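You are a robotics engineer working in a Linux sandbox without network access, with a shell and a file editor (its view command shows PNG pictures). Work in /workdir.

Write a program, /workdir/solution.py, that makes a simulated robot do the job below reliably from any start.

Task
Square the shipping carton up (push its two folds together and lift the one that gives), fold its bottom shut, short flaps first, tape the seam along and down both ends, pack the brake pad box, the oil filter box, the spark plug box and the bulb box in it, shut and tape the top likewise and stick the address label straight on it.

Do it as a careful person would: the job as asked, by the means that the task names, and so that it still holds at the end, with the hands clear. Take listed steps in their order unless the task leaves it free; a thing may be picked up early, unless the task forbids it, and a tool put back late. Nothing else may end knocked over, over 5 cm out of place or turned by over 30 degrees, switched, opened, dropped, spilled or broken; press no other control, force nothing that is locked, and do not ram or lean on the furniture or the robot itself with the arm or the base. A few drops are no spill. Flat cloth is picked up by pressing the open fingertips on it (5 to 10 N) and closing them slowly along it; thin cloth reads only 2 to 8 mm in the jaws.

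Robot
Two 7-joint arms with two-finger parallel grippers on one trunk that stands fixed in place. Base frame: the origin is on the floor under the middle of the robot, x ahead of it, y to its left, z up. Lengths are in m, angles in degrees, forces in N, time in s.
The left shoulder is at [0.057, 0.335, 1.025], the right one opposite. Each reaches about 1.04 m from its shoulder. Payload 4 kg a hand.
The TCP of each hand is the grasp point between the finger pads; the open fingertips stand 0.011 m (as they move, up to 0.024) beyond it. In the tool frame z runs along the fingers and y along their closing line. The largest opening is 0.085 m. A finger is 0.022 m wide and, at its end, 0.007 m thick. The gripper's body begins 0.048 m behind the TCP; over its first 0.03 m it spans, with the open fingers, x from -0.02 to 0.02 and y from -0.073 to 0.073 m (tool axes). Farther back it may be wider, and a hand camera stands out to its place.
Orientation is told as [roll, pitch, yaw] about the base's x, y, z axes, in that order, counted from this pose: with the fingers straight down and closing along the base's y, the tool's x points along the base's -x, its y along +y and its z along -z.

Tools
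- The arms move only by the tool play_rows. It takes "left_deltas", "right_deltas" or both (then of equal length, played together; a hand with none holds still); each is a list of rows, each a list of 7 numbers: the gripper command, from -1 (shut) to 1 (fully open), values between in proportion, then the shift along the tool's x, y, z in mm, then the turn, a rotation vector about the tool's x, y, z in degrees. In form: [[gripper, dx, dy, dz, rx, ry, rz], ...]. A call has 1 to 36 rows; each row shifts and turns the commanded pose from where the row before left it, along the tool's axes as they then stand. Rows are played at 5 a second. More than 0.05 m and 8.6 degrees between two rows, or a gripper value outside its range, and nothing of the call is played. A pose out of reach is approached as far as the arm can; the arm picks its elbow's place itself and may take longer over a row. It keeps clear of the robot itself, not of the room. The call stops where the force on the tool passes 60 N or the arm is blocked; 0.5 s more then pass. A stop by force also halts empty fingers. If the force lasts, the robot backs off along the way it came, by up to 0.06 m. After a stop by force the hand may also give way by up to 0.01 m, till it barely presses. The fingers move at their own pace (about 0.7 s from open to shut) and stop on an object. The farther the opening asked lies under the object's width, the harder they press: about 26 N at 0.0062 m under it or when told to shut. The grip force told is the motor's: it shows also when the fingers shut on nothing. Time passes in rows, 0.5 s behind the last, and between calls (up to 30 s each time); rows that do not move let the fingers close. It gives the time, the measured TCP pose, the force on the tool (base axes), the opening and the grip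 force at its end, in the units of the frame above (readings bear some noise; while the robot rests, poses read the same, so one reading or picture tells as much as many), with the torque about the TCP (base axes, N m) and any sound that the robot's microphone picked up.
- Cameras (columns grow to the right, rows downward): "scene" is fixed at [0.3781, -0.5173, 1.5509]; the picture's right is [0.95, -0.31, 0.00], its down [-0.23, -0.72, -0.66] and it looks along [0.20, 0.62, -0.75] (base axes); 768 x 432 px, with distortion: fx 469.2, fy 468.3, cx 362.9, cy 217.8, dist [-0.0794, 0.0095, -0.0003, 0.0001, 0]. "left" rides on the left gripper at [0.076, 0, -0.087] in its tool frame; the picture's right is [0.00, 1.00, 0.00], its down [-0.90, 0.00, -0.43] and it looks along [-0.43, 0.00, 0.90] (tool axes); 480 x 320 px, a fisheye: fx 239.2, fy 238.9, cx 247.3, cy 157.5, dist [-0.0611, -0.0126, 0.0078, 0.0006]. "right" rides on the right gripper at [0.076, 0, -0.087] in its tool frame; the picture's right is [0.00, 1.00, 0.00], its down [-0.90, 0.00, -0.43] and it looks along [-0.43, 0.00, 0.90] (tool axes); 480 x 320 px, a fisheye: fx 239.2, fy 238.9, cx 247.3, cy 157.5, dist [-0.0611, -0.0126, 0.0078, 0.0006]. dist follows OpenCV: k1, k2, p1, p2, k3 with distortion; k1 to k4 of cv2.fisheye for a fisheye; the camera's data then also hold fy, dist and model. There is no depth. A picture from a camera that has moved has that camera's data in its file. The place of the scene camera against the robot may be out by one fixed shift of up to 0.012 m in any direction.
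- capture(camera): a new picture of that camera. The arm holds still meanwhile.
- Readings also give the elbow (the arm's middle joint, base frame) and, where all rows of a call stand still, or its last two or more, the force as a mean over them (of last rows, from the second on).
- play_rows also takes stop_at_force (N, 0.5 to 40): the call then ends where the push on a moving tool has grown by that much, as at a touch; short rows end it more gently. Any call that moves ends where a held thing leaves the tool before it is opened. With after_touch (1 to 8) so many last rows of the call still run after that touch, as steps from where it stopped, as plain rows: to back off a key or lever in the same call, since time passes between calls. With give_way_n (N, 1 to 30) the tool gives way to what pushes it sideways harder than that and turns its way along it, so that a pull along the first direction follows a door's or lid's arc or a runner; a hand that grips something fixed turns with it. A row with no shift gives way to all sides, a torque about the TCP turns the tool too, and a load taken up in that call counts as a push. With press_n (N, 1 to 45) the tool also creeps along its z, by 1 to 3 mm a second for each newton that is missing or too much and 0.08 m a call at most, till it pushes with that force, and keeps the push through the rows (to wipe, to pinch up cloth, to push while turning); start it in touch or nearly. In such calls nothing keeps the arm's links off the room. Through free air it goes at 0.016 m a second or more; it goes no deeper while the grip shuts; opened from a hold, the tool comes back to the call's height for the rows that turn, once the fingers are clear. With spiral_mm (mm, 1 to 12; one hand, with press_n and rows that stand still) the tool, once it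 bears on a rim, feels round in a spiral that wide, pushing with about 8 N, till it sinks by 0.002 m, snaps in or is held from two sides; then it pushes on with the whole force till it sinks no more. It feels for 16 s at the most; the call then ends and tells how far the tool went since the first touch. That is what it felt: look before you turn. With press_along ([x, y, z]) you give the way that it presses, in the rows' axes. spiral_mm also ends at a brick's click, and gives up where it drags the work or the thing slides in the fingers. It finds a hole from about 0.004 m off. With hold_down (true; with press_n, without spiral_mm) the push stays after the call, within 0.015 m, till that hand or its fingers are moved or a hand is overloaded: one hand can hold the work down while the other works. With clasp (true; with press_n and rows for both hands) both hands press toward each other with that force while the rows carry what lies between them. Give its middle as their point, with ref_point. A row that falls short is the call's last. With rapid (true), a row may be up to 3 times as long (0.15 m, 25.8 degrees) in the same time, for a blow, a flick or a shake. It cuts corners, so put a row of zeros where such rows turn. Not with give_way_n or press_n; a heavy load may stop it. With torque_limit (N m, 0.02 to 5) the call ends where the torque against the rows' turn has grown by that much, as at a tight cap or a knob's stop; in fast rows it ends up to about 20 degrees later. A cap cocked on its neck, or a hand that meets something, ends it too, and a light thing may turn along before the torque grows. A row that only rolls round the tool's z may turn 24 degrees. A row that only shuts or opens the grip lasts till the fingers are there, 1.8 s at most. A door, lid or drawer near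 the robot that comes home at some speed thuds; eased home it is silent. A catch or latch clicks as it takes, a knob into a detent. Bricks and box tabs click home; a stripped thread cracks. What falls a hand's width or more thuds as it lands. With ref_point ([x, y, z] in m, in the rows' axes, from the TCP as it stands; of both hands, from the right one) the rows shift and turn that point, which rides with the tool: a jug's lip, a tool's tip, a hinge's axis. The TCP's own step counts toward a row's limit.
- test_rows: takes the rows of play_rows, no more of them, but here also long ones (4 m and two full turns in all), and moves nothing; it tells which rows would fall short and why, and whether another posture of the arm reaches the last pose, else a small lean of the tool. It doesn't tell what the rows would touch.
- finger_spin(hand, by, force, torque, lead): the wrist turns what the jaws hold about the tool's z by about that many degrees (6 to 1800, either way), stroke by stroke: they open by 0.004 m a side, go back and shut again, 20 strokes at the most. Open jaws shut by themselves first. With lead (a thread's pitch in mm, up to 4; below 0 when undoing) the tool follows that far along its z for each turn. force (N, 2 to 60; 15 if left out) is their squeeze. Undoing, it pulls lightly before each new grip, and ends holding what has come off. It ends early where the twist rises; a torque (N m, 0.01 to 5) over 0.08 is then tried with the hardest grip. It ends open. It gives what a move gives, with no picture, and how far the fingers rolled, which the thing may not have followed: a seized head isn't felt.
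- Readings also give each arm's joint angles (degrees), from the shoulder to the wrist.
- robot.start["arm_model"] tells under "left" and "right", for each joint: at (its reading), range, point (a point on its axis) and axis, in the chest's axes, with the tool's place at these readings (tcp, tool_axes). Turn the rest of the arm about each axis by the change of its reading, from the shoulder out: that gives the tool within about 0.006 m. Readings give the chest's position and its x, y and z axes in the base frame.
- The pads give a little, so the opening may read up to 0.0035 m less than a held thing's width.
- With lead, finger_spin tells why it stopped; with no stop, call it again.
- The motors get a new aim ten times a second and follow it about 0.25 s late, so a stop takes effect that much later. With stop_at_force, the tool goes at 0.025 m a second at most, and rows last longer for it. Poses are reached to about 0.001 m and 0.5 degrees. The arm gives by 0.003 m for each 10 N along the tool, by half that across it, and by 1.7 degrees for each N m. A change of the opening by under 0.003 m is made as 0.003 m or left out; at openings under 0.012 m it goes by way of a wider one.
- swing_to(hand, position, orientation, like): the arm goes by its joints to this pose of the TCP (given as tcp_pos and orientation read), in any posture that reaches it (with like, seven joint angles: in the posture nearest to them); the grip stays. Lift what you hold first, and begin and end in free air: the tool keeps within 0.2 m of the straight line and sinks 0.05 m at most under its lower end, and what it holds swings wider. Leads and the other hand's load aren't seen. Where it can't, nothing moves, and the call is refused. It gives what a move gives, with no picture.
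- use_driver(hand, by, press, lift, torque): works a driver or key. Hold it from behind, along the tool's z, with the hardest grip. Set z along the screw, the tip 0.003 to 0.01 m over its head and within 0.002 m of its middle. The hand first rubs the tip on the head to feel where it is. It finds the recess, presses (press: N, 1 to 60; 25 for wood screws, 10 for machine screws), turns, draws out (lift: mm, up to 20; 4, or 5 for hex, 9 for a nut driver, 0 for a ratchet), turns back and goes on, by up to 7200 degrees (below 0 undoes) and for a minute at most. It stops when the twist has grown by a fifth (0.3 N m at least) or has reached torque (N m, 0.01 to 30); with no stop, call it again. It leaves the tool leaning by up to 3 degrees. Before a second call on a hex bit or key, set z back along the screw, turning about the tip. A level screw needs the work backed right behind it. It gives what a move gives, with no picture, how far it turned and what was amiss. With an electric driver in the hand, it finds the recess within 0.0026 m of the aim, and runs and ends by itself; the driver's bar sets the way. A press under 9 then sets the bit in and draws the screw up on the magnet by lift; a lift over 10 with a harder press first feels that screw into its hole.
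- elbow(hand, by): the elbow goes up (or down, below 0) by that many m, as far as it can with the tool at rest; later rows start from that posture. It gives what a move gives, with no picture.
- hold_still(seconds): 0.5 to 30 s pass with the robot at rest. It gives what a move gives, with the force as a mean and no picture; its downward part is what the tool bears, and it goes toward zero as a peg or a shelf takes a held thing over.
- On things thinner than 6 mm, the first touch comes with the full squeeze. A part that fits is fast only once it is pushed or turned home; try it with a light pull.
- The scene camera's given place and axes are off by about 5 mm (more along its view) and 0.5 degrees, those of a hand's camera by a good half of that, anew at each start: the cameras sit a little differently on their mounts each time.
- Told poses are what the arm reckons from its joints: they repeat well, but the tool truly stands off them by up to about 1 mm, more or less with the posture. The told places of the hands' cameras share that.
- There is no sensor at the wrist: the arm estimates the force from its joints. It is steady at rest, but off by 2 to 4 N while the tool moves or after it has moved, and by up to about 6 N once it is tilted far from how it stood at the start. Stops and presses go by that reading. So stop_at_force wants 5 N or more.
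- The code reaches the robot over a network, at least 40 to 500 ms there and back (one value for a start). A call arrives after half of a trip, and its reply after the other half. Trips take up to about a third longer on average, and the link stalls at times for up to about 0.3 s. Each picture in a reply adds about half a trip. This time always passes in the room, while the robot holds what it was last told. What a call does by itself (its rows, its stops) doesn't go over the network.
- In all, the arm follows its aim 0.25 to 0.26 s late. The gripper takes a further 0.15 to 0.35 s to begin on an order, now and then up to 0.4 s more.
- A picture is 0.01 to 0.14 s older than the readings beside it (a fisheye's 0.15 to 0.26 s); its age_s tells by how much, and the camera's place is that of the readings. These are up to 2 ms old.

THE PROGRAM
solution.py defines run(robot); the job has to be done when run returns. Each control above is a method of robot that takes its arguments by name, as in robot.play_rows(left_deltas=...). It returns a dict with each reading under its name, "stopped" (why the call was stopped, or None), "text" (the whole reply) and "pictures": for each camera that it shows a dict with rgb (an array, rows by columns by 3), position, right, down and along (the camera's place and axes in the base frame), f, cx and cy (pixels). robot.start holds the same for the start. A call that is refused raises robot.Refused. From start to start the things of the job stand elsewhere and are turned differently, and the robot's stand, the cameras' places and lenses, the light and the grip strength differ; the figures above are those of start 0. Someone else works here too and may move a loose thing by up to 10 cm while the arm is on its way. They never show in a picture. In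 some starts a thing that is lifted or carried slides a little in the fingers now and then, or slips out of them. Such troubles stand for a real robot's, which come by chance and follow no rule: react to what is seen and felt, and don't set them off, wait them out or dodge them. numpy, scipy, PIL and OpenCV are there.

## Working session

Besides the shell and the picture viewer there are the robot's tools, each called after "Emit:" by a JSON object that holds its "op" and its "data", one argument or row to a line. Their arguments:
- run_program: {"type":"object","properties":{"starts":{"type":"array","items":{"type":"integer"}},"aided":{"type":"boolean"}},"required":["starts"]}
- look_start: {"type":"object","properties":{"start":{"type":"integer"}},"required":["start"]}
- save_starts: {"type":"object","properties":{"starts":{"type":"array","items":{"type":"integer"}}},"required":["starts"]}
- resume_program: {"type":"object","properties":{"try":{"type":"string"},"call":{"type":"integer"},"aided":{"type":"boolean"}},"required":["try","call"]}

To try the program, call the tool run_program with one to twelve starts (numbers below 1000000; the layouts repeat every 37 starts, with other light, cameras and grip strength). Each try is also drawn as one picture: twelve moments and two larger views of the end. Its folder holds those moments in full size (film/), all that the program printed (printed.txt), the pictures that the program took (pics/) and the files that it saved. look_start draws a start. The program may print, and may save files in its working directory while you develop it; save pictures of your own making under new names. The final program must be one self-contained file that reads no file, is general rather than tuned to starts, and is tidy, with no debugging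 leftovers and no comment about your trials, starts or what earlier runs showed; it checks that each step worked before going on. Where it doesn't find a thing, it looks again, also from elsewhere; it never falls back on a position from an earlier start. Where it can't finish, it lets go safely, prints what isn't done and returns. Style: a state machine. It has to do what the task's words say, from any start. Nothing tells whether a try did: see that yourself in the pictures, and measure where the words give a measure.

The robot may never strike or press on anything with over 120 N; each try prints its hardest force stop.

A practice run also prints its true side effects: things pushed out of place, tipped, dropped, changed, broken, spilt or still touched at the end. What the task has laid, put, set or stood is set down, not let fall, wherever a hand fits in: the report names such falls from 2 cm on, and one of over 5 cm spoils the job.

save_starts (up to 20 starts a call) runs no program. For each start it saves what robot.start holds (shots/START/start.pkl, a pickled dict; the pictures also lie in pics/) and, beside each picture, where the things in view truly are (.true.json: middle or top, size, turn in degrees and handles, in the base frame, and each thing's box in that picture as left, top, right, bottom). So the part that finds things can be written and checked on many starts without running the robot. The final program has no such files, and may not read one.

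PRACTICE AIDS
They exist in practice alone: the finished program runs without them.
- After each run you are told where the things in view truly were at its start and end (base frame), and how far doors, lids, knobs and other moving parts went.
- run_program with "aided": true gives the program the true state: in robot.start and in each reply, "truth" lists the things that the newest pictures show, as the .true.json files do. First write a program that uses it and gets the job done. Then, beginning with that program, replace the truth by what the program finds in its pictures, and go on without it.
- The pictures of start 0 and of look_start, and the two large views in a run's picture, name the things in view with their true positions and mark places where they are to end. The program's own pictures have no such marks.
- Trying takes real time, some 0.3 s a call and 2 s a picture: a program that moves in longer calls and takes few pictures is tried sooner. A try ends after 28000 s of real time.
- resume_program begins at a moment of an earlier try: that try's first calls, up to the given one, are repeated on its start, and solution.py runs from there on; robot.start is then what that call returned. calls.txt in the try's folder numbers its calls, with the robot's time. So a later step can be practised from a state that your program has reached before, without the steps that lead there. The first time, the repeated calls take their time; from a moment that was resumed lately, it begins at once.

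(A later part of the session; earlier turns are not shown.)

View /workdir/v/card.png

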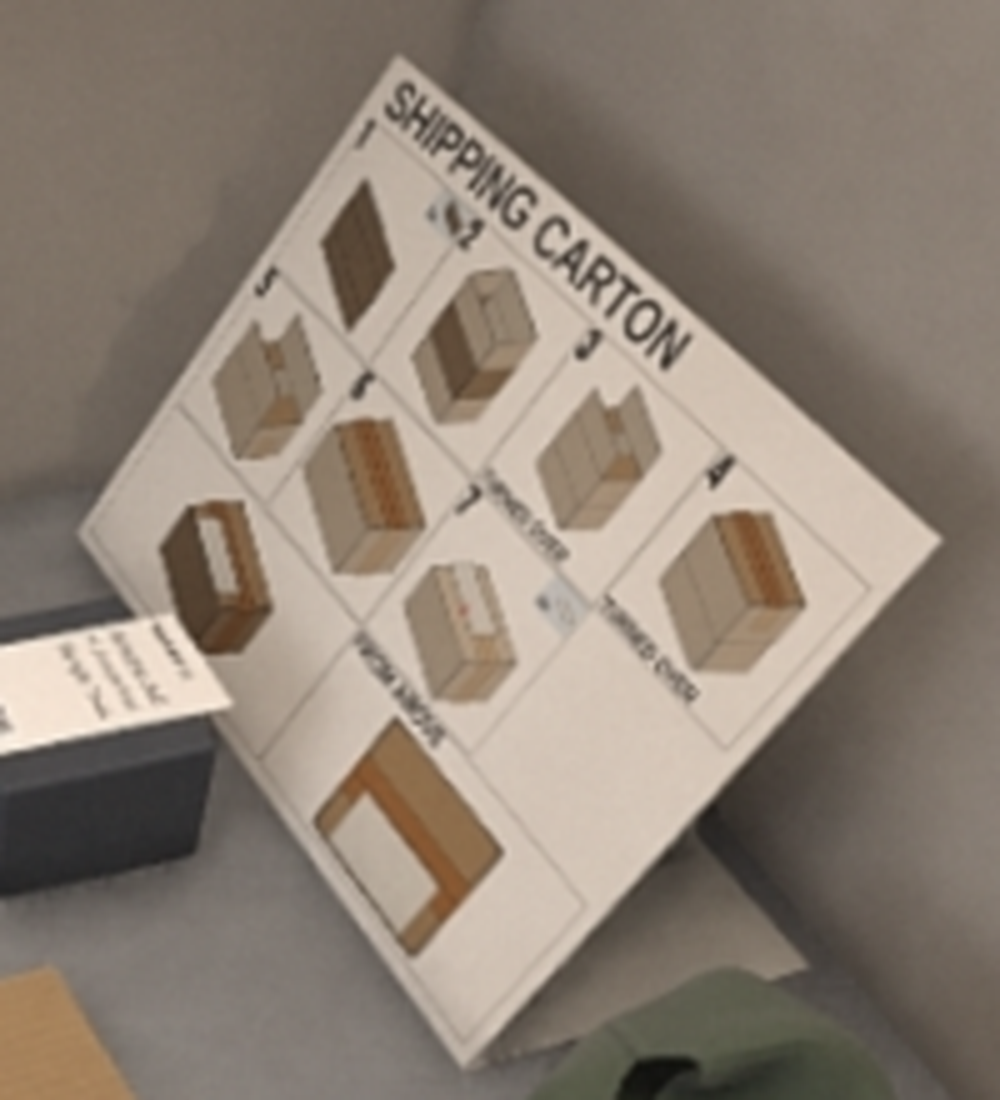

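View /workdir/v/all0.png

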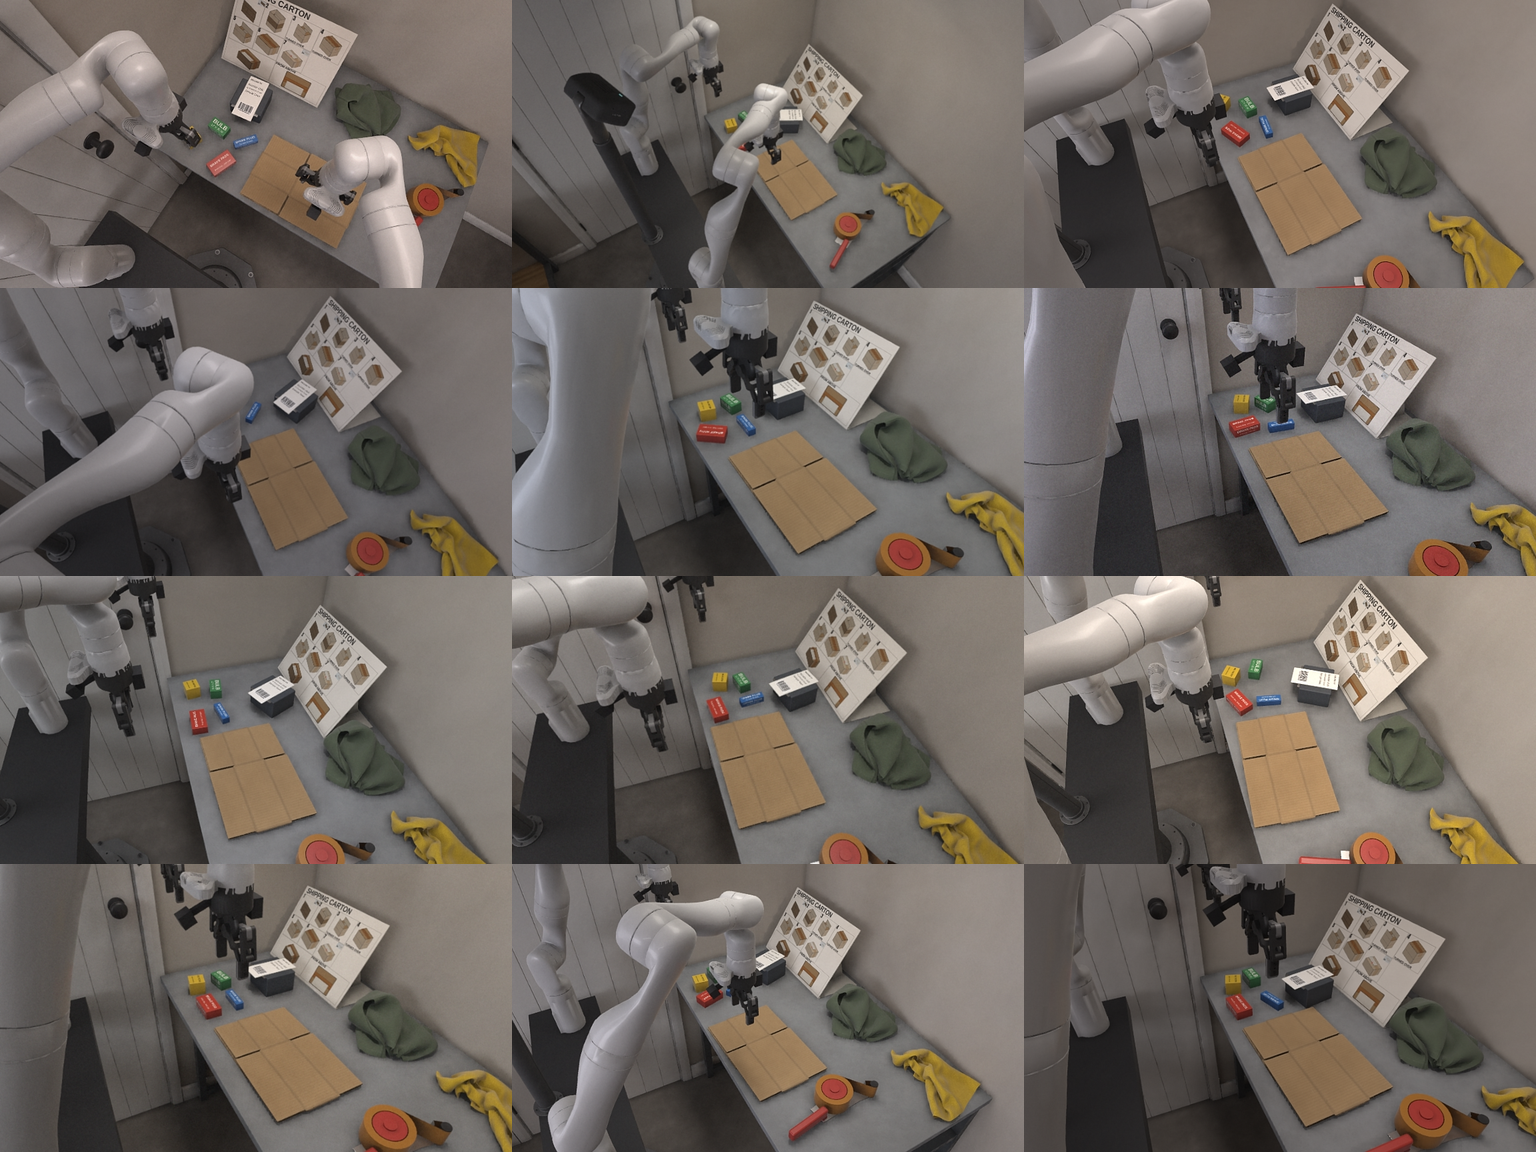

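```bash
cd /workdir; python3 -c "
import json,pickle,collections
import numpy as np
T=collections.defaultdict(dict)
for s in range(37):
    for c in ['scene','right','left']:
        d=json.load(open(f'shots/{s}/pics/000_{c}.true.json'))
        for t in d['things']: T[t['name']][s]=t
for s in range(37):
    st=pickle.load(open(f'shots/{s}/start.pkl','rb'))
    p=st['pictures']['scene']
    i=T['shipping carton inside'][s]
    print(s, st['chest position'][2], np.round(st['left_tcp_pos'],2), np.round(st['right_tcp_pos'],2), np.round(p['position'],2), p['f'], i['top'],i['size'], i['yaw'], T['shipping carton left wall'].get(s,{}).get('now'), st['pictures']['left']['f'],st['pictures']['left']['rgb'].shape[1],st['pictures']['left']['model'])
"
mkdir -p src; cat > src/base.py <<'EOF'
import numpy as np
import cv2
from scipy.spatial.transform import Rotation as Rot

DOWN = np.diag([-1.0, 1.0, -1.0])
def rpy(r, p, y):
    return Rot.from_euler('xyz', [r, p, y], degrees=True).as_matrix() @ DOWN
def to_rpy(R):
    return Rot.from_matrix(R @ DOWN.T).as_euler('xyz', degrees=True)
def unit(v):
    v = np.asarray(v, float); return v / np.linalg.norm(v)
def frame(z, x):
    z = unit(z); x = np.asarray(x, float); x = unit(x - z * (x @ z))
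    return np.column_stack([x, np.cross(z, x), z])
class Bot:
    def __init__(s, robot):
        s.r = robot; s.last = robot.start
        s.grip = {h: 1.0 for h in ('left', 'right')}
    def pose(s, h):
        return np.array(s.last[h + '_tcp_pos']), rpy(*s.last[h + '_orientation'])
    def rows(s, h, p, R, step=0.04, ang=8):
        p0, R0 = s.pose(h)
        rv = Rot.from_matrix(R0.T @ R).as_rotvec()
        n = max(1, int(np.ceil(max(np.linalg.norm(p - p0) / step, np.degrees(np.linalg.norm(rv)) / ang))))
        out = []
        for i in range(n):
            Ri = R0 @ Rot.from_rotvec(rv * i / n).as_matrix()
            out.append([s.grip[h], *(Ri.T @ (p - p0) / n * 1000), *np.degrees(rv / n)])
        return [[float(x) for x in r] for r in out]
    def go(s, h, p, R, **kw):
        rows = s.rows(h, np.array(p, float), R)
        for i in range(0, len(rows), 36):
            s.last = s.r.play_rows(**{h + '_deltas': rows[i:i + 36]}, **kw)
            if s.last['stopped']: print('STOPPED', s.last['stopped']); break
        return s.last
EOF
cat src/base.py > solution.py; cat >> solution.py <<'EOF'
def run(robot):
    import time
    b = Bot(robot)
    print([m for m in dir(robot) if not m.startswith('_')])
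    r = b.go('right', [0.52, -0.45, 0.98], rpy(0, 10, 0)); print(r['text']); print(r.keys(), r['pictures'].keys())
    r = robot.capture(camera='right'); print(r['text']); print(r.get('truth'))
    r = b.go('left', [0.72, 0.2, 0.98], rpy(0, -35, 0)); print(r['text'])
    r = robot.capture(camera='left'); print(r.get('truth'))
    r = b.go('right', [0.60, -0.45, 0.90], rpy(0, 20, 0))
    r = robot.capture(camera='right')
    r = b.go('right', [0.60, -0.38, 0.86], rpy(0, -10, -90)); print(r['text'])
    r = robot.capture(camera='right')
    r = robot.capture(camera='scene'); print(r.get('truth'))
EOF
```

```text
0 1.0249 [0.49 0.33 1.05] [ 0.37 -0.05  1.09] [ 0.38 -0.52  1.55] 469.2 [0.568, 0.023, 0.818] [0.208, 0.138] -88.0 2.0 239.2 480 fisheye
1 1.0249 [0.45 0.3  1.07] [ 0.54 -0.08  0.99] [0.33 0.04 1.77] 449.8 [0.53, 0.007, 0.818] [0.208, 0.138] -89.0 2.0 239.2 480 fisheye
2 1.0247 [0.43 0.33 1.07] [ 0.45 -0.08  1.06] [-0.03 -0.76  2.24] 570.9 [0.566, 0.011, 0.818] [0.208, 0.138] -91.0 2.0 239.2 480 fisheye
3 1.0248 [0.44 0.32 1.12] [ 0.37 -0.04  1.08] [ 0.33 -0.45  1.62] 476.8 [0.57, 0.016, 0.818] [0.208, 0.138] -89.0 2.0 239.2 480 fisheye
4 1.0248 [0.4  0.23 1.11] [ 0.45 -0.11  1.07] [ 0.37 -0.38  1.68] 458.9 [0.622, 0.01, 0.818] [0.208, 0.138] -90.0 2.0 239.2 480 fisheye
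5 1.0249 [0.47 0.38 1.04] [ 0.45 -0.08  1.1 ] [ 0.21 -0.56  1.49] 519.2 [0.572, 0.01, 0.818] [0.208, 0.138] -90.0 2.0 239.2 480 fisheye
6 1.0248 [0.5  0.38 1.09] [ 0.46 -0.07  1.05] [ 0.24 -0.57  1.42] 497.2 [0.555, 0.062, 0.818] [0.208, 0.138] -90.0 2.0 239.2 480 fisheye
7 1.0247 [0.46 0.29 1.08] [ 0.37 -0.04  1.04] [ 0.46 -0.59  1.52] 476.3 [0.622, 0.01, 0.818] [0.208, 0.138] -90.0 2.0 239.2 480 fisheye
8 1.0251 [0.55 0.45 1.03] [ 0.38 -0.01  1.03] [ 0.45 -0.46  1.54] 464.2 [0.582, 0.096, 0.818] [0.208, 0.138] -90.0 2.0 239.2 480 fisheye
9 1.0247 [0.49 0.39 1.09] [ 0.37 -0.03  1.06] [ 0.39 -0.44  1.65] 478.5 [0.544, 0.045, 0.818] [0.208, 0.138] -96.0 2.0 239.2 480 fisheye
10 1.0248 [0.46 0.29 1.1 ] [ 0.45 -0.1   1.09] [ 0.22 -0.62  1.41] 514.8 [0.572, 0.01, 0.818] [0.208, 0.138] -90.0 2.0 239.2 480 fisheye
11 1.0248 [0.48 0.38 1.04] [ 0.53 -0.13  0.98] [ 0.19 -0.85  1.69] 570.9 [0.577, -0.019, 0.818] [0.208, 0.138] -87.0 2.0 239.2 480 fisheye
12 1.0247 [0.49 0.39 1.05] [ 0.46 -0.06  1.09] [ 0.25 -0.55  1.38] 487.3 [0.56, 0.037, 0.818] [0.208, 0.138] -88.0 2.0 239.2 480 fisheye
13 1.0247 [0.43 0.33 1.12] [ 0.37 -0.04  1.11] [ 0.46 -0.62  1.47] 484.1 [0.602, 0.035, 0.818] [0.208, 0.138] -94.0 None 239.2 480 fisheye
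14 1.0248 [0.49 0.39 1.06] [ 0.53 -0.12  1.02] [ 0.28 -0.63  1.4 ] 460.0 [0.519, -0.013, 0.818] [0.208, 0.138] -83.0 2.0 239.2 480 fisheye
15 1.025 [0.49 0.39 1.09] [ 0.54 -0.08  1.02] [ 0.43 -0.64  1.42] 487.8 [0.569, -0.01, 0.818] [0.208, 0.138] -87.0 2.0 239.2 480 fisheye
16 1.0248 [0.48 0.4  1.06] [ 0.45 -0.08  1.04] [ 0.28 -0.53  1.53] 495.7 [0.563, 0.014, 0.818] [0.208, 0.138] -90.0 2.0 239.2 480 fisheye
17 1.0248 [0.5  0.43 1.08] [ 0.38 -0.    1.11] [ 0.26 -0.75  1.71] 570.9 [0.544, 0.125, 0.818] [0.208, 0.138] -89.0 2.0 239.2 480 fisheye
18 1.025 [0.48 0.26 1.03] [ 0.45 -0.08  1.08] [ 0.16 -0.65  1.85] 570.9 [0.522, -0.007, 0.818] [0.208, 0.138] -91.0 2.0 239.2 480 fisheye
19 1.0248 [0.47 0.34 1.03] [ 0.45 -0.09  1.05] [ 0.21 -0.49  1.54] 463.3 [0.527, -0.018, 0.818] [0.208, 0.138] -88.0 2.0 239.2 480 fisheye
20 1.0247 [0.42 0.34 1.08] [ 0.46 -0.06  1.  ] [ 0.16 -0.58  1.36] 531.8 [0.528, 0.032, 0.818] [0.208, 0.138] -82.0 2.0 239.2 480 fisheye
21 1.0248 [0.5  0.36 0.99] [ 0.37 -0.03  1.03] [ 0.4  -0.5   1.56] 479.2 [0.524, 0.048, 0.818] [0.208, 0.138] -88.0 2.0 239.2 480 fisheye
22 1.0248 [0.49 0.39 0.98] [ 0.53 -0.1   0.99] [ 0.33 -0.62  1.41] 485.4 [0.524, 0.024, 0.818] [0.208, 0.138] -94.0 2.0 239.2 480 fisheye
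23 1.0248 [0.52 0.42 1.05] [ 0.37 -0.04  1.03] [ 0.17 -0.52  1.45] 515.6 [0.552, 0.035, 0.818] [0.208, 0.138] -83.0 2.0 239.2 480 fisheye
24 1.0249 [0.45 0.3  1.05] [ 0.52 -0.14  1.03] [ 0.33 -0.63  1.42] 481.7 [0.572, 0.01, 0.818] [0.208, 0.138] -90.0 2.0 239.2 480 fisheye
25 1.0246 [0.49 0.39 1.  ] [ 0.46 -0.05  1.  ] [ 0.17 -0.71  1.81] 570.9 [0.523, 0.038, 0.818] [0.208, 0.138] -100.0 2.0 239.2 480 fisheye
26 1.0247 [0.48 0.4  1.02] [ 0.45 -0.09  1.08] [ 0.09 -0.85  1.62] 570.9 [0.519, -0.003, 0.818] [0.208, 0.138] -96.0 2.0 239.2 480 fisheye
27 1.0248 [0.52 0.38 1.08] [ 0.45 -0.08  1.1 ] [ 0.23 -0.51  1.55] 491.9 [0.572, 0.01, 0.818] [0.208, 0.138] -90.0 2.0 239.2 480 fisheye
28 1.0247 [0.45 0.31 1.08] [ 0.37 -0.05  1.04] [ 0.33 -0.58  1.49] 484.8 [0.542, 0.048, 0.818] [0.208, 0.138] -99.0 2.0 239.2 480 fisheye
29 1.0249 [0.43 0.34 1.12] [ 0.45 -0.11  1.12] [ 0.38 -0.59  1.54] 510.1 [0.572, 0.01, 0.818] [0.208, 0.138] -90.0 2.0 239.2 480 fisheye
30 1.0248 [0.47 0.27 1.01] [ 0.52 -0.15  1.  ] [-0.05 -1.24  1.74] 570.9 [0.524, -0.011, 0.818] [0.208, 0.138] -96.0 2.0 239.2 480 fisheye
31 1.0248 [0.46 0.29 1.07] [ 0.37 -0.04  1.03] [ 0.38 -0.52  1.61] 483.2 [0.572, 0.01, 0.818] [0.208, 0.138] -90.0 2.0 239.2 480 fisheye
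32 1.0248 [0.5  0.38 1.05] [ 0.37 -0.05  1.12] [ 0.32 -0.5   1.53] 484.1 [0.649, 0.027, 0.818] [0.208, 0.138] -100.0 None 239.2 480 fisheye
33 1.0248 [0.5  0.38 1.04] [ 0.38 -0.01  1.03] [ 0.24 -0.52  1.48] 530.1 [0.546, 0.106, 0.818] [0.208, 0.138] -102.0 2.0 239.2 480 fisheye
34 1.0249 [0.4  0.37 1.12] [ 0.45 -0.07  1.08] [ 0.21 -0.53  1.43] 486.8 [0.546, 0.048, 0.818] [0.208, 0.138] -98.0 2.0 239.2 480 fisheye
35 1.0248 [0.44 0.32 1.05] [ 0.37 -0.07  1.14] [ 0.33 -0.66  1.42] 499.3 [0.572, 0.01, 0.818] [0.208, 0.138] -90.0 2.0 239.2 480 fisheye
36 1.0249 [0.5  0.37 1.07] [ 0.46 -0.04  1.  ] [ 0.25 -0.5   1.52] 475.5 [0.531, 0.018, 0.818] [0.208, 0.138] -94.0 2.0 239.2 480 fisheye
```

Emit:
{"op": "run_program", "data": {
  "starts": [0],
  "aided": true
}}

```text
start 0: the program ran to its end; ended at 13 s after 9 calls; force stops 0; side effects: none; picture: runs/003_start0/film.png
truly, at the start (base frame, m): shipping carton middle [0.61, 0.024, 0.742], turned -88.0 degrees; brake pad box middle [0.487, 0.212, 0.755], turned -76.0 degrees; shipping carton inside top [0.568, 0.023, 0.818], turned -88.0 degrees; oil filter box middle [0.533, 0.332, 0.764], turned -80.0 degrees; spark plug box middle [0.593, 0.217, 0.753], turned -47.0 degrees; bulb box middle [0.612, 0.365, 0.759], turned -68.0 degrees; address label middle [0.765, 0.247, 0.815], turned -91.0 degrees; shipping carton back bottom flap middle [0.529, -0.129, 0.751], turned to 0.0 degrees (shut 90.0, open 0.0); shipping carton front bottom flap middle [0.523, 0.021, 0.742], turned to 0.0 degrees (shut 90.0, open 0.0); shipping carton left bottom flap middle [0.526, 0.056, 0.748], turned to 0.0 degrees (shut 90.0, open 0.0); label feeder middle [0.768, 0.247, 0.777], turned -91.0 degrees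; shipping carton right bottom flap middle [0.534, -0.163, 0.744], turned to -0.0 degrees (shut 90.0, open 0.0); shipping carton left wall middle [0.608, 0.059, 0.748], turned to 2.0 degrees (shut 90.0, open 0.0); shipping carton back wall middle [0.615, -0.125, 0.751], turned to 178.0 degrees (shut 90.0, open 0.0); shipping carton right wall middle [0.616, -0.161, 0.744], turned to 2.0 degrees (shut 90.0, open 0.0); shipping carton left top flap middle [0.691, 0.063, 0.748], turned to 0.0 degrees (shut 90.0, open 0.0)
truly, at the end (base frame, m): shipping carton middle [0.61, 0.024, 0.742], turned -88.0 degrees; brake pad box middle [0.487, 0.212, 0.755], turned -76.0 degrees; oil filter box middle [0.533, 0.332, 0.764], turned -80.0 degrees; spark plug box middle [0.593, 0.217, 0.753], turned -47.0 degrees; bulb box middle [0.612, 0.365, 0.759], turned -68.0 degrees; address label middle [0.765, 0.247, 0.815], turned -91.0 degrees; red tape gun middle [0.625, -0.42, 0.769], turned -4.0 degrees; label feeder middle [0.768, 0.247, 0.777], turned -91.0 degrees; shipping carton right wall middle [0.616, -0.161, 0.744], turned to 2.0 degrees (shut 90.0, open 0.0); shipping carton right bottom flap middle [0.534, -0.163, 0.744], turned to -0.0 degrees (shut 90.0, open 0.0); shipping carton right top flap middle [0.699, -0.157, 0.744], turned to -0.0 degrees (shut 90.0, open 0.0); shipping carton left top flap middle [0.691, 0.063, 0.748], turned to 0.0 degrees (shut 90.0, open 0.0); shipping carton back wall middle [0.615, -0.125, 0.751], turned to 178.0 degrees (shut 90.0, open 0.0); shipping carton back bottom flap middle [0.529, -0.129, 0.751], turned to 0.0 degrees (shut 90.0, open 0.0); carton leaflet middle [0.972, 0.234, 0.873], turned -88.0 degrees; shipping carton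 left wall middle [0.608, 0.059, 0.748], turned to 2.0 degrees (shut 90.0, open 0.0)
truly, parts that move: shipping carton back bottom flap turns from 90 (shut) to 0 (open) degrees: 0 at the start, 0 to 0 on the way, 0 at the end; shipping carton front bottom flap turns from 90 (shut) to 0 (open) degrees: 0 at the start, 0 to 0 on the way, 0 at the end; shipping carton left bottom flap turns from 90 (shut) to 0 (open) degrees: 0 at the start, 0 to 0 on the way, 0 at the end; shipping carton right bottom flap turns from 90 (shut) to 0 (open) degrees: -0 at the start, -0 to -0 on the way, -0 at the end; shipping carton left wall turns from 90 (shut) to 0 (open) degrees: 2 at the start, 2 to 2 on the way, 2 at the end; shipping carton back wall turns from 90 (shut) to 0 (open) degrees: 178 at the start, 178 to 178 on the way, 178 at the end; shipping carton right wall turns from 90 (shut) to 0 (open) degrees: 2 at the start, 2 to 2 on the way, 2 at the end; shipping carton left top flap turns from 90 (shut) to 0 (open) degrees: 0 at the start, 0 to 0 on the way, 0 at the end
, 0.332, 0.764], 'size': [0.052, 0.052, 0.048], 'yaw': -80.0, 'tilt': 0, 'foot_top_z': [0.74, 0.788]}, {'name': 'spark plug box', 'centre': [0.593, 0.217, 0.753], 'size': [0.085, 0.026, 0.026], 'yaw': -47.0, 'tilt': 0, 'foot_top_z': [0.74, 0.766]}, {'name': 'bulb box', 'centre': [0.612, 0.365, 0.759], 'size': [0.07, 0.042, 0.038], 'yaw': -68.0, 'tilt': 0, 'foot_top_z': [0.74, 0.778]}, {'name': 'address label', 'centre': [0.765, 0.247, 0.815], 'size': [0.072, 0.16, 0.0], 'yaw': -91.0, 'tilt': 0, 'foot_top_z': [0.814, 0.816]}, {'name': 'red tape gun', 'centre': [0.625, -0.42, 0.769], 'size': [0.307, 0.125, 0.058], 'yaw': -4.0, 'tilt': 0, 'foot_top_z': [0.74, 0.798], 'handles': [[0.531, -0.431, 0.769]]},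 {'name': 'label feeder', 'centre': [0.768, 0.247, 0.777], 'size': [0.12, 0.118, 0.075], 'yaw': -91.0, 'tilt': 0, 'foot_top_z': [0.74, 0.815]}, {'name': 'shipping carton right wall', 'centre': [0.616, -0.161, 0.744], 'moves': 'turns', 'axis': [-1.0, -0.04, 0.0], 'pivot': [0.614, -0.086, 0.743], 'now': 2.0, 'shut_open': [90.0, 0.0]}, {'name': 'shipping carton right bottom flap', 'centre': [0.534, -0.163, 0.744], 'handles': [[0.503, -0.141, 0.744]], 'moves': 'turns', 'axis': [-0.04, 1.0, -0.03], 'pivot': [0.572, -0.162, 0.744], 'now': -0.0, 'shut_open': [90.0, 0.0]}, {'name': 'shipping carton right top flap', 'centre': [0.699, -0.157, 0.744], 'handles': [[0.729, -0.156, 0.744]], 'moves': 'turns', 'axis': [0.04, -1.0, 0.03], 'pivot': [0.661, -0.159, 0.744], 'now': -0.0, 'shut_open': [90.0, 0.0]}, {'name': 'shipping carton left top flap', 'centre': [0.691, 0.063, 0.748], 'handles': [[0.72, 0.064, 0.748]], 'moves': 'turns', 'axis': [-0.04, 1.0, -0.03], 'pivot': [0.653, 0.061, 0.748], 'now': 0.0, 'shut_open': [90.0, 0.0]}, {'name': 'shipping carton back wall', 'centre': [0.615, -0.125, 0.751], 'moves': 'turns', 'axis': [-1.0, -0.04, 0.0], 'pivot': [0.619, -0.235, 0.749], 'now': 178.0, 'shut_open': [90.0, 0.0]}, {'name': 'shipping carton back bottom flap', 'centre': [0.529, -0.129, 0.751], 'handles': [[0.5, -0.165, 0.751]], 'moves': 'turns', 'axis': [0.04, -1.0, 0.0], 'pivot': [0.567, -0.127, 0.751], 'now': 0.0, 'shut_open': [90.0, 0.0]}, {'name': 'carton leaflet', 'centre': [0.972, 0.234, 0.873], 'size': [0.42, 0.193, 0.265], 'yaw': -88.0, 'tilt': 0, 'foot_top_z': [0.74, 1.005]}, {'name': 'shipping carton left wall', 'centre': [0.608, 0.059, 0.748], 'moves': 'turns', 'axis': [-1.0, -0.04, 0.0], 'pivot': [0.611, -0.015, 0.749], 'now': 2.0, 'shut_open': [90.0, 0.0]}]
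```

```bash
cd /workdir; ls runs/003_start0 runs/003_start0/*/; cat runs/003_start0/calls.txt | cut -c1-300; cut -c1-700 runs/003_start0/printed.txt | head -48
```

```text
runs/003_start0:
calls.txt
film
film.png
pics
printed.txt
solution.py

runs/003_start0/film/:
00_0s.png
01_0s.png
02_6s.png
03_6s.png
04_6s.png
05_13s.png
06_13s.png
07_13s.png
08_13s.png
09_13s.png
10_13s.png
11_13s.png

runs/003_start0/pics/:
000_left.json
000_left.png
000_right.json
000_right.png
000_scene.json
000_scene.png
002_right.json
002_right.png
005_left.json
005_left.png
007_right.json
007_right.png
010_right.json
010_right.png
011_scene.json
011_scene.png
1 3.8 s play_rows
2 4.0 s capture
3 6.2 s play_rows
4 6.4 s capture
5 8.5 s play_rows
6 8.7 s capture
7 12.6 s play_rows
8 12.8 s capture
9 13.2 s capture
['Refused', 'start']
clock: 3.8
left_tcp_pos: [0.4905, 0.3297, 1.0471]
left_orientation: [0.0, 0.0, 0.0]
left_force: [-0.1, 0.5, -1.5]
left_wrist_torque: [-0.08, 0.0, 0.09]
left_gripper_width: 0.0851
left_grasp_force: 0.1
left_joint angles: [-30.9, 23.2, -45.7, 84.6, 16.6, 79.3, 164.5]
left_elbow: [0.195, 0.419, 1.4129]
right_tcp_pos: [0.5208, -0.4486, 0.981]
right_orientation: [0.1, 10.1, 0.0]
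right_force: [0.4, 1.1, -2.1]
right_wrist_torque: [-0.24, 0.18, 0.11]
right_gripper_width: 0.0851
right_grasp_force: 0.0
right_joint angles: [-34.0, 38.5, -39.4, 73.2, 23.1, 86.5, 175.4]
right_elbow: [0.2711, -0.4799, 1.357]
right joints allow a turn about the tool's z of: [360.0, -30.0]
chest position: [-0.0002, -0.0002, 1.0249]
chest axes: [[1.0, 0.0, 0.0001], [0.0, 1.0, 0.0], [-0.0001, 0.0, 1.0]]
dict_keys(['stopped', 'text', 'clock', 'left_tcp_pos', 'left_orientation', 'left_force', 'left_wrist_torque', 'left_gripper_width', 'left_grasp_force', 'left_joint angles', 'left_elbow', 'right_tcp_pos', 'right_orientation', 'right_force', 'right_wrist_torque', 'right_gripper_width', 'right_grasp_force', 'right_joint angles', 'right_elbow', "right joints allow a turn about the tool's z of", 'chest position', 'chest axes', 'truth', 'pictures']) dict_keys([])
taken
[{'name': 'shipping carton', 'centre': [0.61, 0.024, 0.742], 'size': [0.22, 0.096, 0.004], 'yaw': -88.0, 'tilt': 0, 'foot_top_z': [0.74, 0.743]}, {'name': 'brake pad box', 'centre': [0.487, 0.212, 0.755], 'size': [0.09, 0.052, 0.03], 'yaw': -76.0, 'tilt': 0, 'foot_top_z': [0.74, 0.77]}, {'name': 'shipping carton inside', 'top': [0.568, 0.023, 0.818], 'size': [0.208, 0.138], 'yaw': -88.0}, {'name': 'oil filter box', 'centre': [0.533, 0.332, 0.764], 'size': [0.052, 0.052, 0.048], 'yaw': -80.0, 'tilt': 0, 'foot_top_z': [0.74, 0.788]}, {'name': 'spark plug box', 'centre': [0.593, 0.217, 0.753], 'size': [0.085, 0.026, 0.026], 'yaw': -47.0, 'tilt': 0, 'foot_top_z': [0.74, 0.766]}, {'name': 'bulb b
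clock: 6.2
left_tcp_pos: [0.7195, 0.2001, 0.98]
left_orientation: [0.0, -34.8, 0.0]
left_force: [-0.5, 1.2, -2.5]
left_wrist_torque: [-0.21, -0.33, -0.17]
left_gripper_width: 0.0851
left_grasp_force: 0.0
left_joint angles: [-2.6, 35.4, -29.1, 85.2, 46.9, 36.6, 130.9]
left_elbow: [0.301, 0.3471, 1.3702]
right_tcp_pos: [0.5207, -0.4485, 0.9812]
right_orientation: [0.0, 10.1, 0.0]
right_force: [0.4, 1.9, -2.4]
right_wrist_torque: [-0.41, 0.08, 0.07]
right_gripper_width: 0.0851
right_grasp_force: 0.1
right_joint angles: [-34.0, 38.4, -39.4, 73.3, 23.1, 86.5, 175.4]
right_elbow: [0.2699, -0.48, 1.357]
left joints allow a turn about the tool's z of: [50.0, -360.0]
chest position: [-0.0002, -0.0002, 1.0249]
chest axes: [[1.0, 0.0, 0.0001], [0.0, 1.0, 0.0], [-0.0001, 0.0, 1.0]]
[{'name': 'shipping carton', 'centre': [0.61, 0.024, 0.742], 'size': [0.22, 0.096, 0.004], 'yaw': -88.0, 'tilt': 0, 'foot_top_z': [0.74, 0.743]}, {'name': 'brake pad box', 'centre': [0.487, 0.212, 0.755], 'size': [0.09, 0.052, 0.03], 'yaw': -76.0, 'tilt': 0, 'foot_top_z': [0.74, 0.77]}, {'name': 'shipping carton inside', 'top': [0.568, 0.023, 0.818], 'size': [0.208, 0.138], 'yaw': -88.0}, {'name': 'oil filter box', 'centre': [0.533, 0.332, 0.764], 'size': [0.052, 0.052, 0.048], 'yaw': -80.0, 'tilt': 0, 'foot_top_z': [0.74, 0.788]}, {'name': 'spark plug box', 'centre': [0.593, 0.217, 0.753], 'size': [0.085, 0.026, 0.026], 'yaw': -47.0, 'tilt': 0, 'foot_top_z': [0.74, 0.766]}, {'name': 'bulb b
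clock: 12.6
left_tcp_pos: [0.72, 0.2002, 0.9804]
left_orientation: [0.0, -35.0, -0.1]
```

View /workdir/runs/003_start0/film.png

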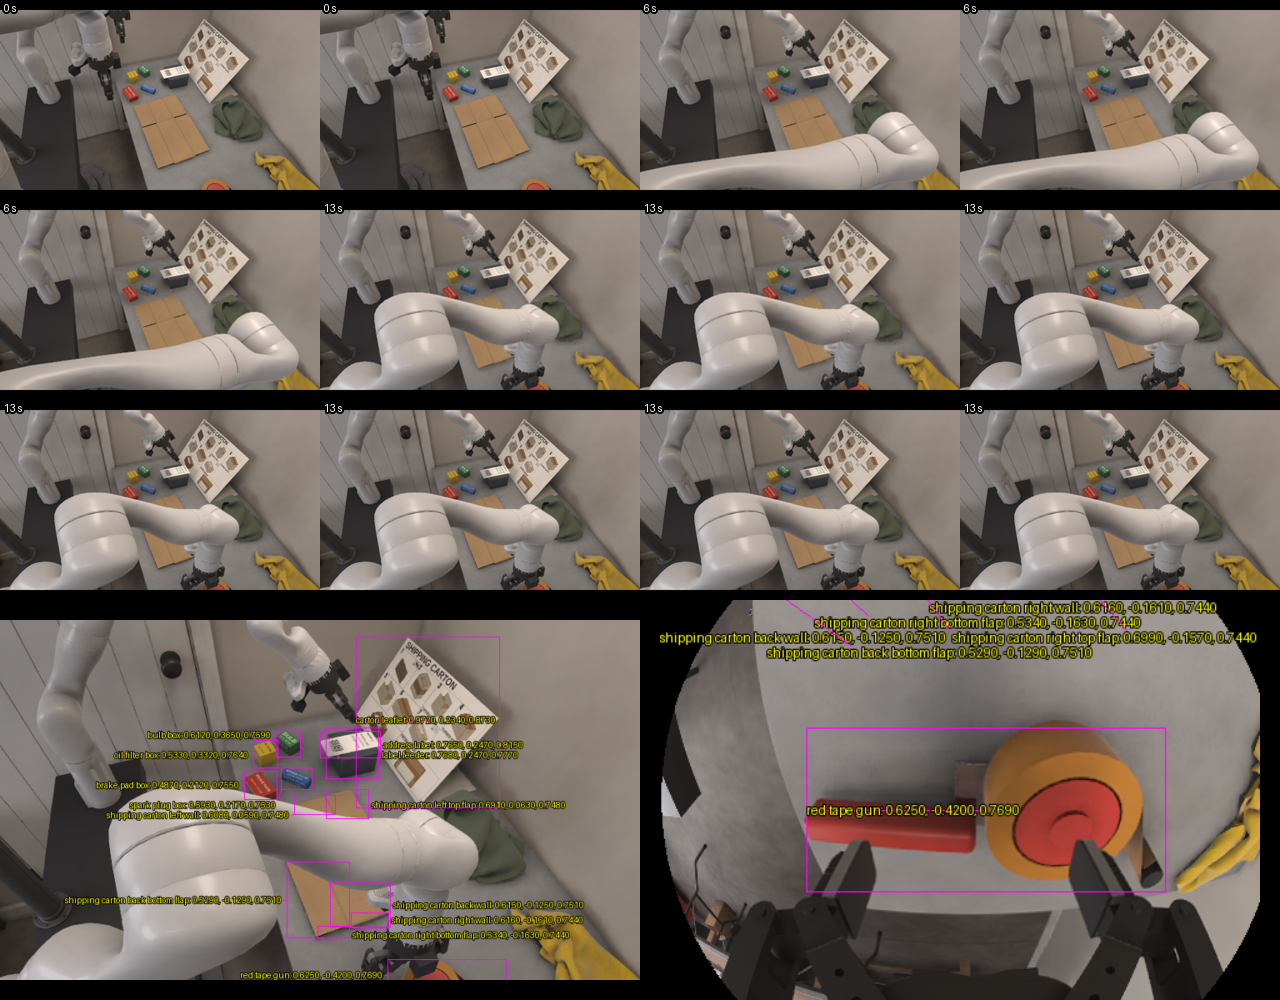

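```bash
cd /workdir; cat > mont.py <<'EOF'
import sys,glob
from PIL import Image, ImageDraw
# usage: mont.py out cols width files...
out,cols,w=sys.argv[1],int(sys.argv[2]),int(sys.argv[3]); fs=sys.argv[4:]
ims=[]
for f in fs:
    rot=f.endswith('@r'); f=f.replace('@r','')
    crop=None
    if '@' in f:
        f,c=f.split('@'); crop=tuple(map(int,c.split(',')))
    im=Image.open(f).convert('RGB')
    if crop: im=im.crop(crop)
    if rot: im=im.rotate(180)
    im=im.resize((w,int(w*im.height/im.width)),Image.LANCZOS)
    ImageDraw.Draw(im).text((3,3),'/'.join(f.split('/')[-3:]).replace('pics/',''),fill=(255,255,0)); ims.append(im)
h=max(i.height for i in ims); rows=(len(ims)+cols-1)//cols
W=Image.new('RGB',(w*cols,h*rows))
for k,i in enumerate(ims): W.paste(i,(w*(k%cols),h*(k//cols)))
W.save(out)
EOF
python3 mont.py v/a.png 2 900 runs/003_start0/pics/002_right.png@r runs/003_start0/pics/005_left.png@r runs/003_start0/pics/007_right.png@r runs/003_start0/pics/010_right.png@r
```

```text
(no output)
```

View /workdir/v/a.png

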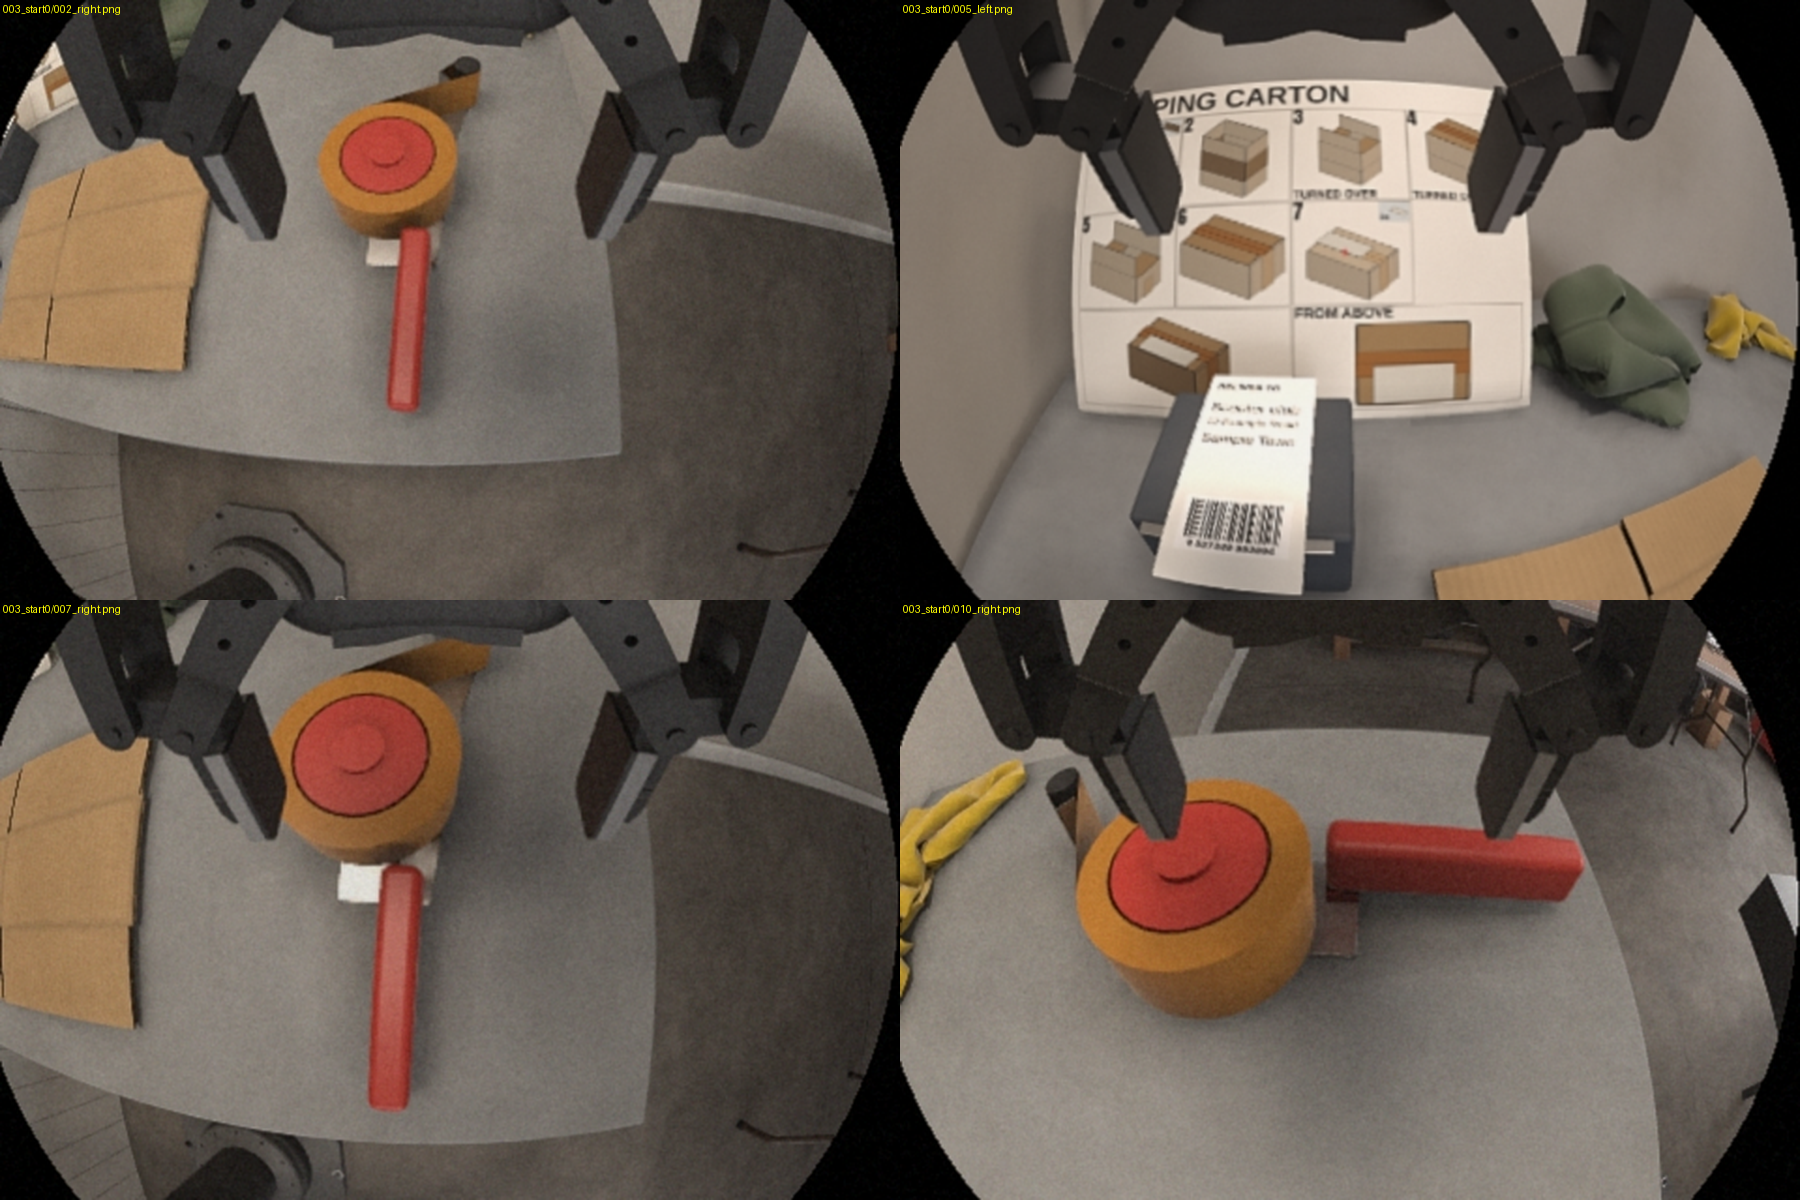

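```bash
cd /workdir; cat >> src/base.py <<'EOF'
CAM_P = np.array([0.076, 0, -0.087])
CAM_R = np.column_stack([[0, 1, 0], unit([-0.903, 0, -0.43]), unit([-0.43, 0, 0.903])])
def cam_pose(eye, target, down):
    a = unit(np.array(target, float) - eye); d = np.array(down, float); d = unit(d - a * (d @ a))
    R = np.column_stack([np.cross(d, a), d, a]) @ CAM_R.T
    return np.array(eye) - R @ CAM_P, R
EOF
cat src/base.py > solution.py; cat >> solution.py <<'EOF'
def run(robot):
    b = Bot(robot)
    def look(h, eye, tgt, down):
        p, R = cam_pose(eye, tgt, down)
        r = b.go(h, p, R); print(h, np.round(p,3), np.round(to_rpy(R)), r[h+'_tcp_pos'], r[h+'_orientation'], r[h+'_joint angles'])
        robot.capture(camera=h)
    look('left', [0.77,0.34,1.03], [0.98,0.34,0.99], [0,0,1])
    look('left', [0.77,0.15,1.03], [0.98,0.15,0.99], [0,0,1])
    look('left', [0.75,0.2,0.96], [0.93,0.2,0.87], [0,0,1])
    look('left', [0.55,0.25,0.96], [0.70,0.25,0.84], [0,0,1])
    look('left', [0.55,0.25,0.83], [0.70,0.25,0.81], [0,0,1])
    b.go('left', [0.5,0.3,1.0], rpy(0,0,0))
    look('right', [0.70,-0.46,0.95], [0.76,-0.46,0.76], [1,0,0])
    look('right', [0.75,-0.46,0.93], [0.76,-0.46,0.76], [1,0,0])
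    look('right', [0.80,-0.46,0.93], [0.76,-0.46,0.76], [0,-1,0])
    look('right', [0.74,-0.56,0.93], [0.74,-0.47,0.76], [-1,0,0])
    look('right', [0.76,-0.60,0.86], [0.73,-0.47,0.77], [-1,0,0])
    look('right', [0.85,-0.50,0.89], [0.75,-0.47,0.78], [-1,0,0])
EOF
```

```text
(no output)
```

Emit:
{"op": "run_program", "data": {
  "starts": [0]
}}

```text
start 0: the program ran to its end; ended at 32 s after 23 calls; force stops 0; side effects: none; picture: runs/004_start0/film.png
truly, at the start (base frame, m): shipping carton middle [0.61, 0.024, 0.742], turned -88.0 degrees; brake pad box middle [0.487, 0.212, 0.755], turned -76.0 degrees; shipping carton inside top [0.568, 0.023, 0.818], turned -88.0 degrees; oil filter box middle [0.533, 0.332, 0.764], turned -80.0 degrees; spark plug box middle [0.593, 0.217, 0.753], turned -47.0 degrees; bulb box middle [0.612, 0.365, 0.759], turned -68.0 degrees; address label middle [0.765, 0.247, 0.815], turned -91.0 degrees; shipping carton back bottom flap middle [0.529, -0.129, 0.751], turned to 0.0 degrees (shut 90.0, open 0.0); shipping carton front bottom flap middle [0.523, 0.021, 0.742], turned to 0.0 degrees (shut 90.0, open 0.0); shipping carton left bottom flap middle [0.526, 0.056, 0.748], turned to 0.0 degrees (shut 90.0, open 0.0); label feeder middle [0.768, 0.247, 0.777], turned -91.0 degrees; shipping carton right bottom flap middle [0.534, -0.163, 0.744], turned to -0.0 degrees (shut 90.0, open 0.0); shipping carton left wall middle [0.608, 0.059, 0.748], turned to 2.0 degrees (shut 90.0, open 0.0); shipping carton back wall middle [0.615, -0.125, 0.751], turned to 178.0 degrees (shut 90.0, open 0.0); shipping carton right wall middle [0.616, -0.161, 0.744], turned to 2.0 degrees (shut 90.0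, open 0.0); shipping carton left top flap middle [0.691, 0.063, 0.748], turned to 0.0 degrees (shut 90.0, open 0.0)
truly, at the end (base frame, m): shipping carton middle [0.61, 0.024, 0.742], turned -88.0 degrees; brake pad box middle [0.487, 0.212, 0.755], turned -76.0 degrees; shipping carton inside top [0.568, 0.023, 0.818], turned -88.0 degrees; oil filter box middle [0.533, 0.332, 0.764], turned -80.0 degrees; spark plug box middle [0.593, 0.217, 0.753], turned -47.0 degrees; bulb box middle [0.612, 0.365, 0.759], turned -68.0 degrees; address label middle [0.765, 0.247, 0.815], turned -91.0 degrees; red tape gun middle [0.625, -0.42, 0.769], turned -4.0 degrees; polishing cloth middle [0.973, -0.451, 0.757], its own corners [[0.946, -0.309, 0.741], [0.953, -0.431, 0.741], [0.91, -0.571, 0.741], [1.068, -0.551, 0.741]], 33% lying open; shipping carton right top flap middle [0.699, -0.157, 0.744], turned to -0.0 degrees (shut 90.0, open 0.0); shipping carton right wall middle [0.616, -0.161, 0.744], turned to 2.0 degrees (shut 90.0, open 0.0); shipping carton back top flap middle [0.701, -0.122, 0.751], turned to 0.0 degrees (shut 90.0, open 0.0); shipping carton back wall middle [0.615, -0.125, 0.751], turned to 178.0 degrees (shut 90.0, open 0.0); shipping carton right bottom flap middle [0.534, -0.163, 0.744], turned to -0.0 degrees (shut 90.0, open 0.0); shipping carton left bottom flap middle [0.526, 0.056, 0.748], turned to 0.0 degrees (shut 90.0, open 0.0); label feeder middle [0.768, 0.247, 0.777], turned -91.0 degrees
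truly, parts that move: shipping carton back bottom flap turns from 90 (shut) to 0 (open) degrees: 0 at the start, 0 to 0 on the way, 0 at the end; shipping carton front bottom flap turns from 90 (shut) to 0 (open) degrees: 0 at the start, 0 to 0 on the way, 0 at the end; shipping carton left bottom flap turns from 90 (shut) to 0 (open) degrees: 0 at the start, 0 to 0 on the way, 0 at the end; shipping carton right bottom flap turns from 90 (shut) to 0 (open) degrees: -0 at the start, -0 to -0 on the way, -0 at the end; shipping carton left wall turns from 90 (shut) to 0 (open) degrees: 2 at the start, 2 to 2 on the way, 2 at the end; shipping carton back wall turns from 90 (shut) to 0 (open) degrees: 178 at the start, 178 to 178 on the way, 178 at the end; shipping carton right wall turns from 90 (shut) to 0 (open) degrees: 2 at the start, 2 to 2 on the way, 2 at the end; shipping carton left top flap turns from 90 (shut) to 0 (open) degrees: 0 at the start, 0 to 0 on the way, 0 at the end
left [0.885 0.34  1.04 ] [  0. -54.   0.] [0.8852, 0.3413, 1.04] [-0.4, -53.7, 0.3] [-14.1, 45.0, -26.1, 68.1, 46.9, 20.0, 146.8]
left [0.885 0.15  1.04 ] [  0. -54.   0.] [0.8849, 0.1498, 1.0389] [0.3, -53.7, -0.1] [11.7, 47.0, -12.6, 60.9, 52.1, 28.3, 127.0]
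left [0.863 0.2   0.938] [  0. -38.   0.] [0.8646, 0.1994, 0.9383] [-0.1, -38.3, 0.1] [2.1, 54.0, -24.0, 57.1, 43.1, 38.7, 143.2]
left [0.656 0.25  0.915] [  0. -26.   0.] [0.6557, 0.251, 0.9161] [0.2, -26.2, -0.3] [-7.2, 33.9, -25.8, 95.8, 38.2, 32.1, 139.7]
left [0.664 0.25  0.846] [  0. -57.   0.] [0.6639, 0.2493, 0.8462] [0.2, -56.4, -0.3] [41.6, 51.0, 41.0, 125.4, 10.1, -43.7, 140.4]
right [ 0.763 -0.46   0.853] [0. 8. 0.] [0.7227, -0.4164, 0.879] [0.0, 7.0, 0.0] [-14.4, 77.2, -84.3, 18.7, 79.9, 107.2, 175.3]
right [ 0.788 -0.46   0.821] [ 0. 22.  0.] [0.7228, -0.4171, 0.8765] [0.0, 7.2, 0.0] [-13.8, 79.6, -99.9, 18.1, 95.5, 110.2, 175.3]
right [ 0.775 -0.491  0.822] [-15.  25. -96.] [0.7239, -0.421, 0.8747] [0.0, 8.3, -4.4] [-11.0, 79.3, -98.7, 10.4, 96.0, 110.4, 175.9]
right [ 0.709 -0.508  0.832] [-30.  22. 167.] [0.7233, -0.4218, 0.8726] [0.6, 8.9, -7.5] [-9.4, 79.8, -110.6, 6.2, 108.1, 111.2, 175.5]
right [ 0.709 -0.515  0.801] [-56.   8. 168.] [0.7226, -0.4225, 0.8721] [0.6, 8.9, -8.0] [-10.2, 80.1, -110.7, 8.0, 107.6, 111.5, 174.0]
right [ 0.753 -0.483  0.829] [ -16.  -15. -176.] [0.7218, -0.4245, 0.8707] [-1.8, 9.3, -15.7] [-6.4, 79.4, -158.1, 2.2, 158.1, 112.2, 170.1]
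```

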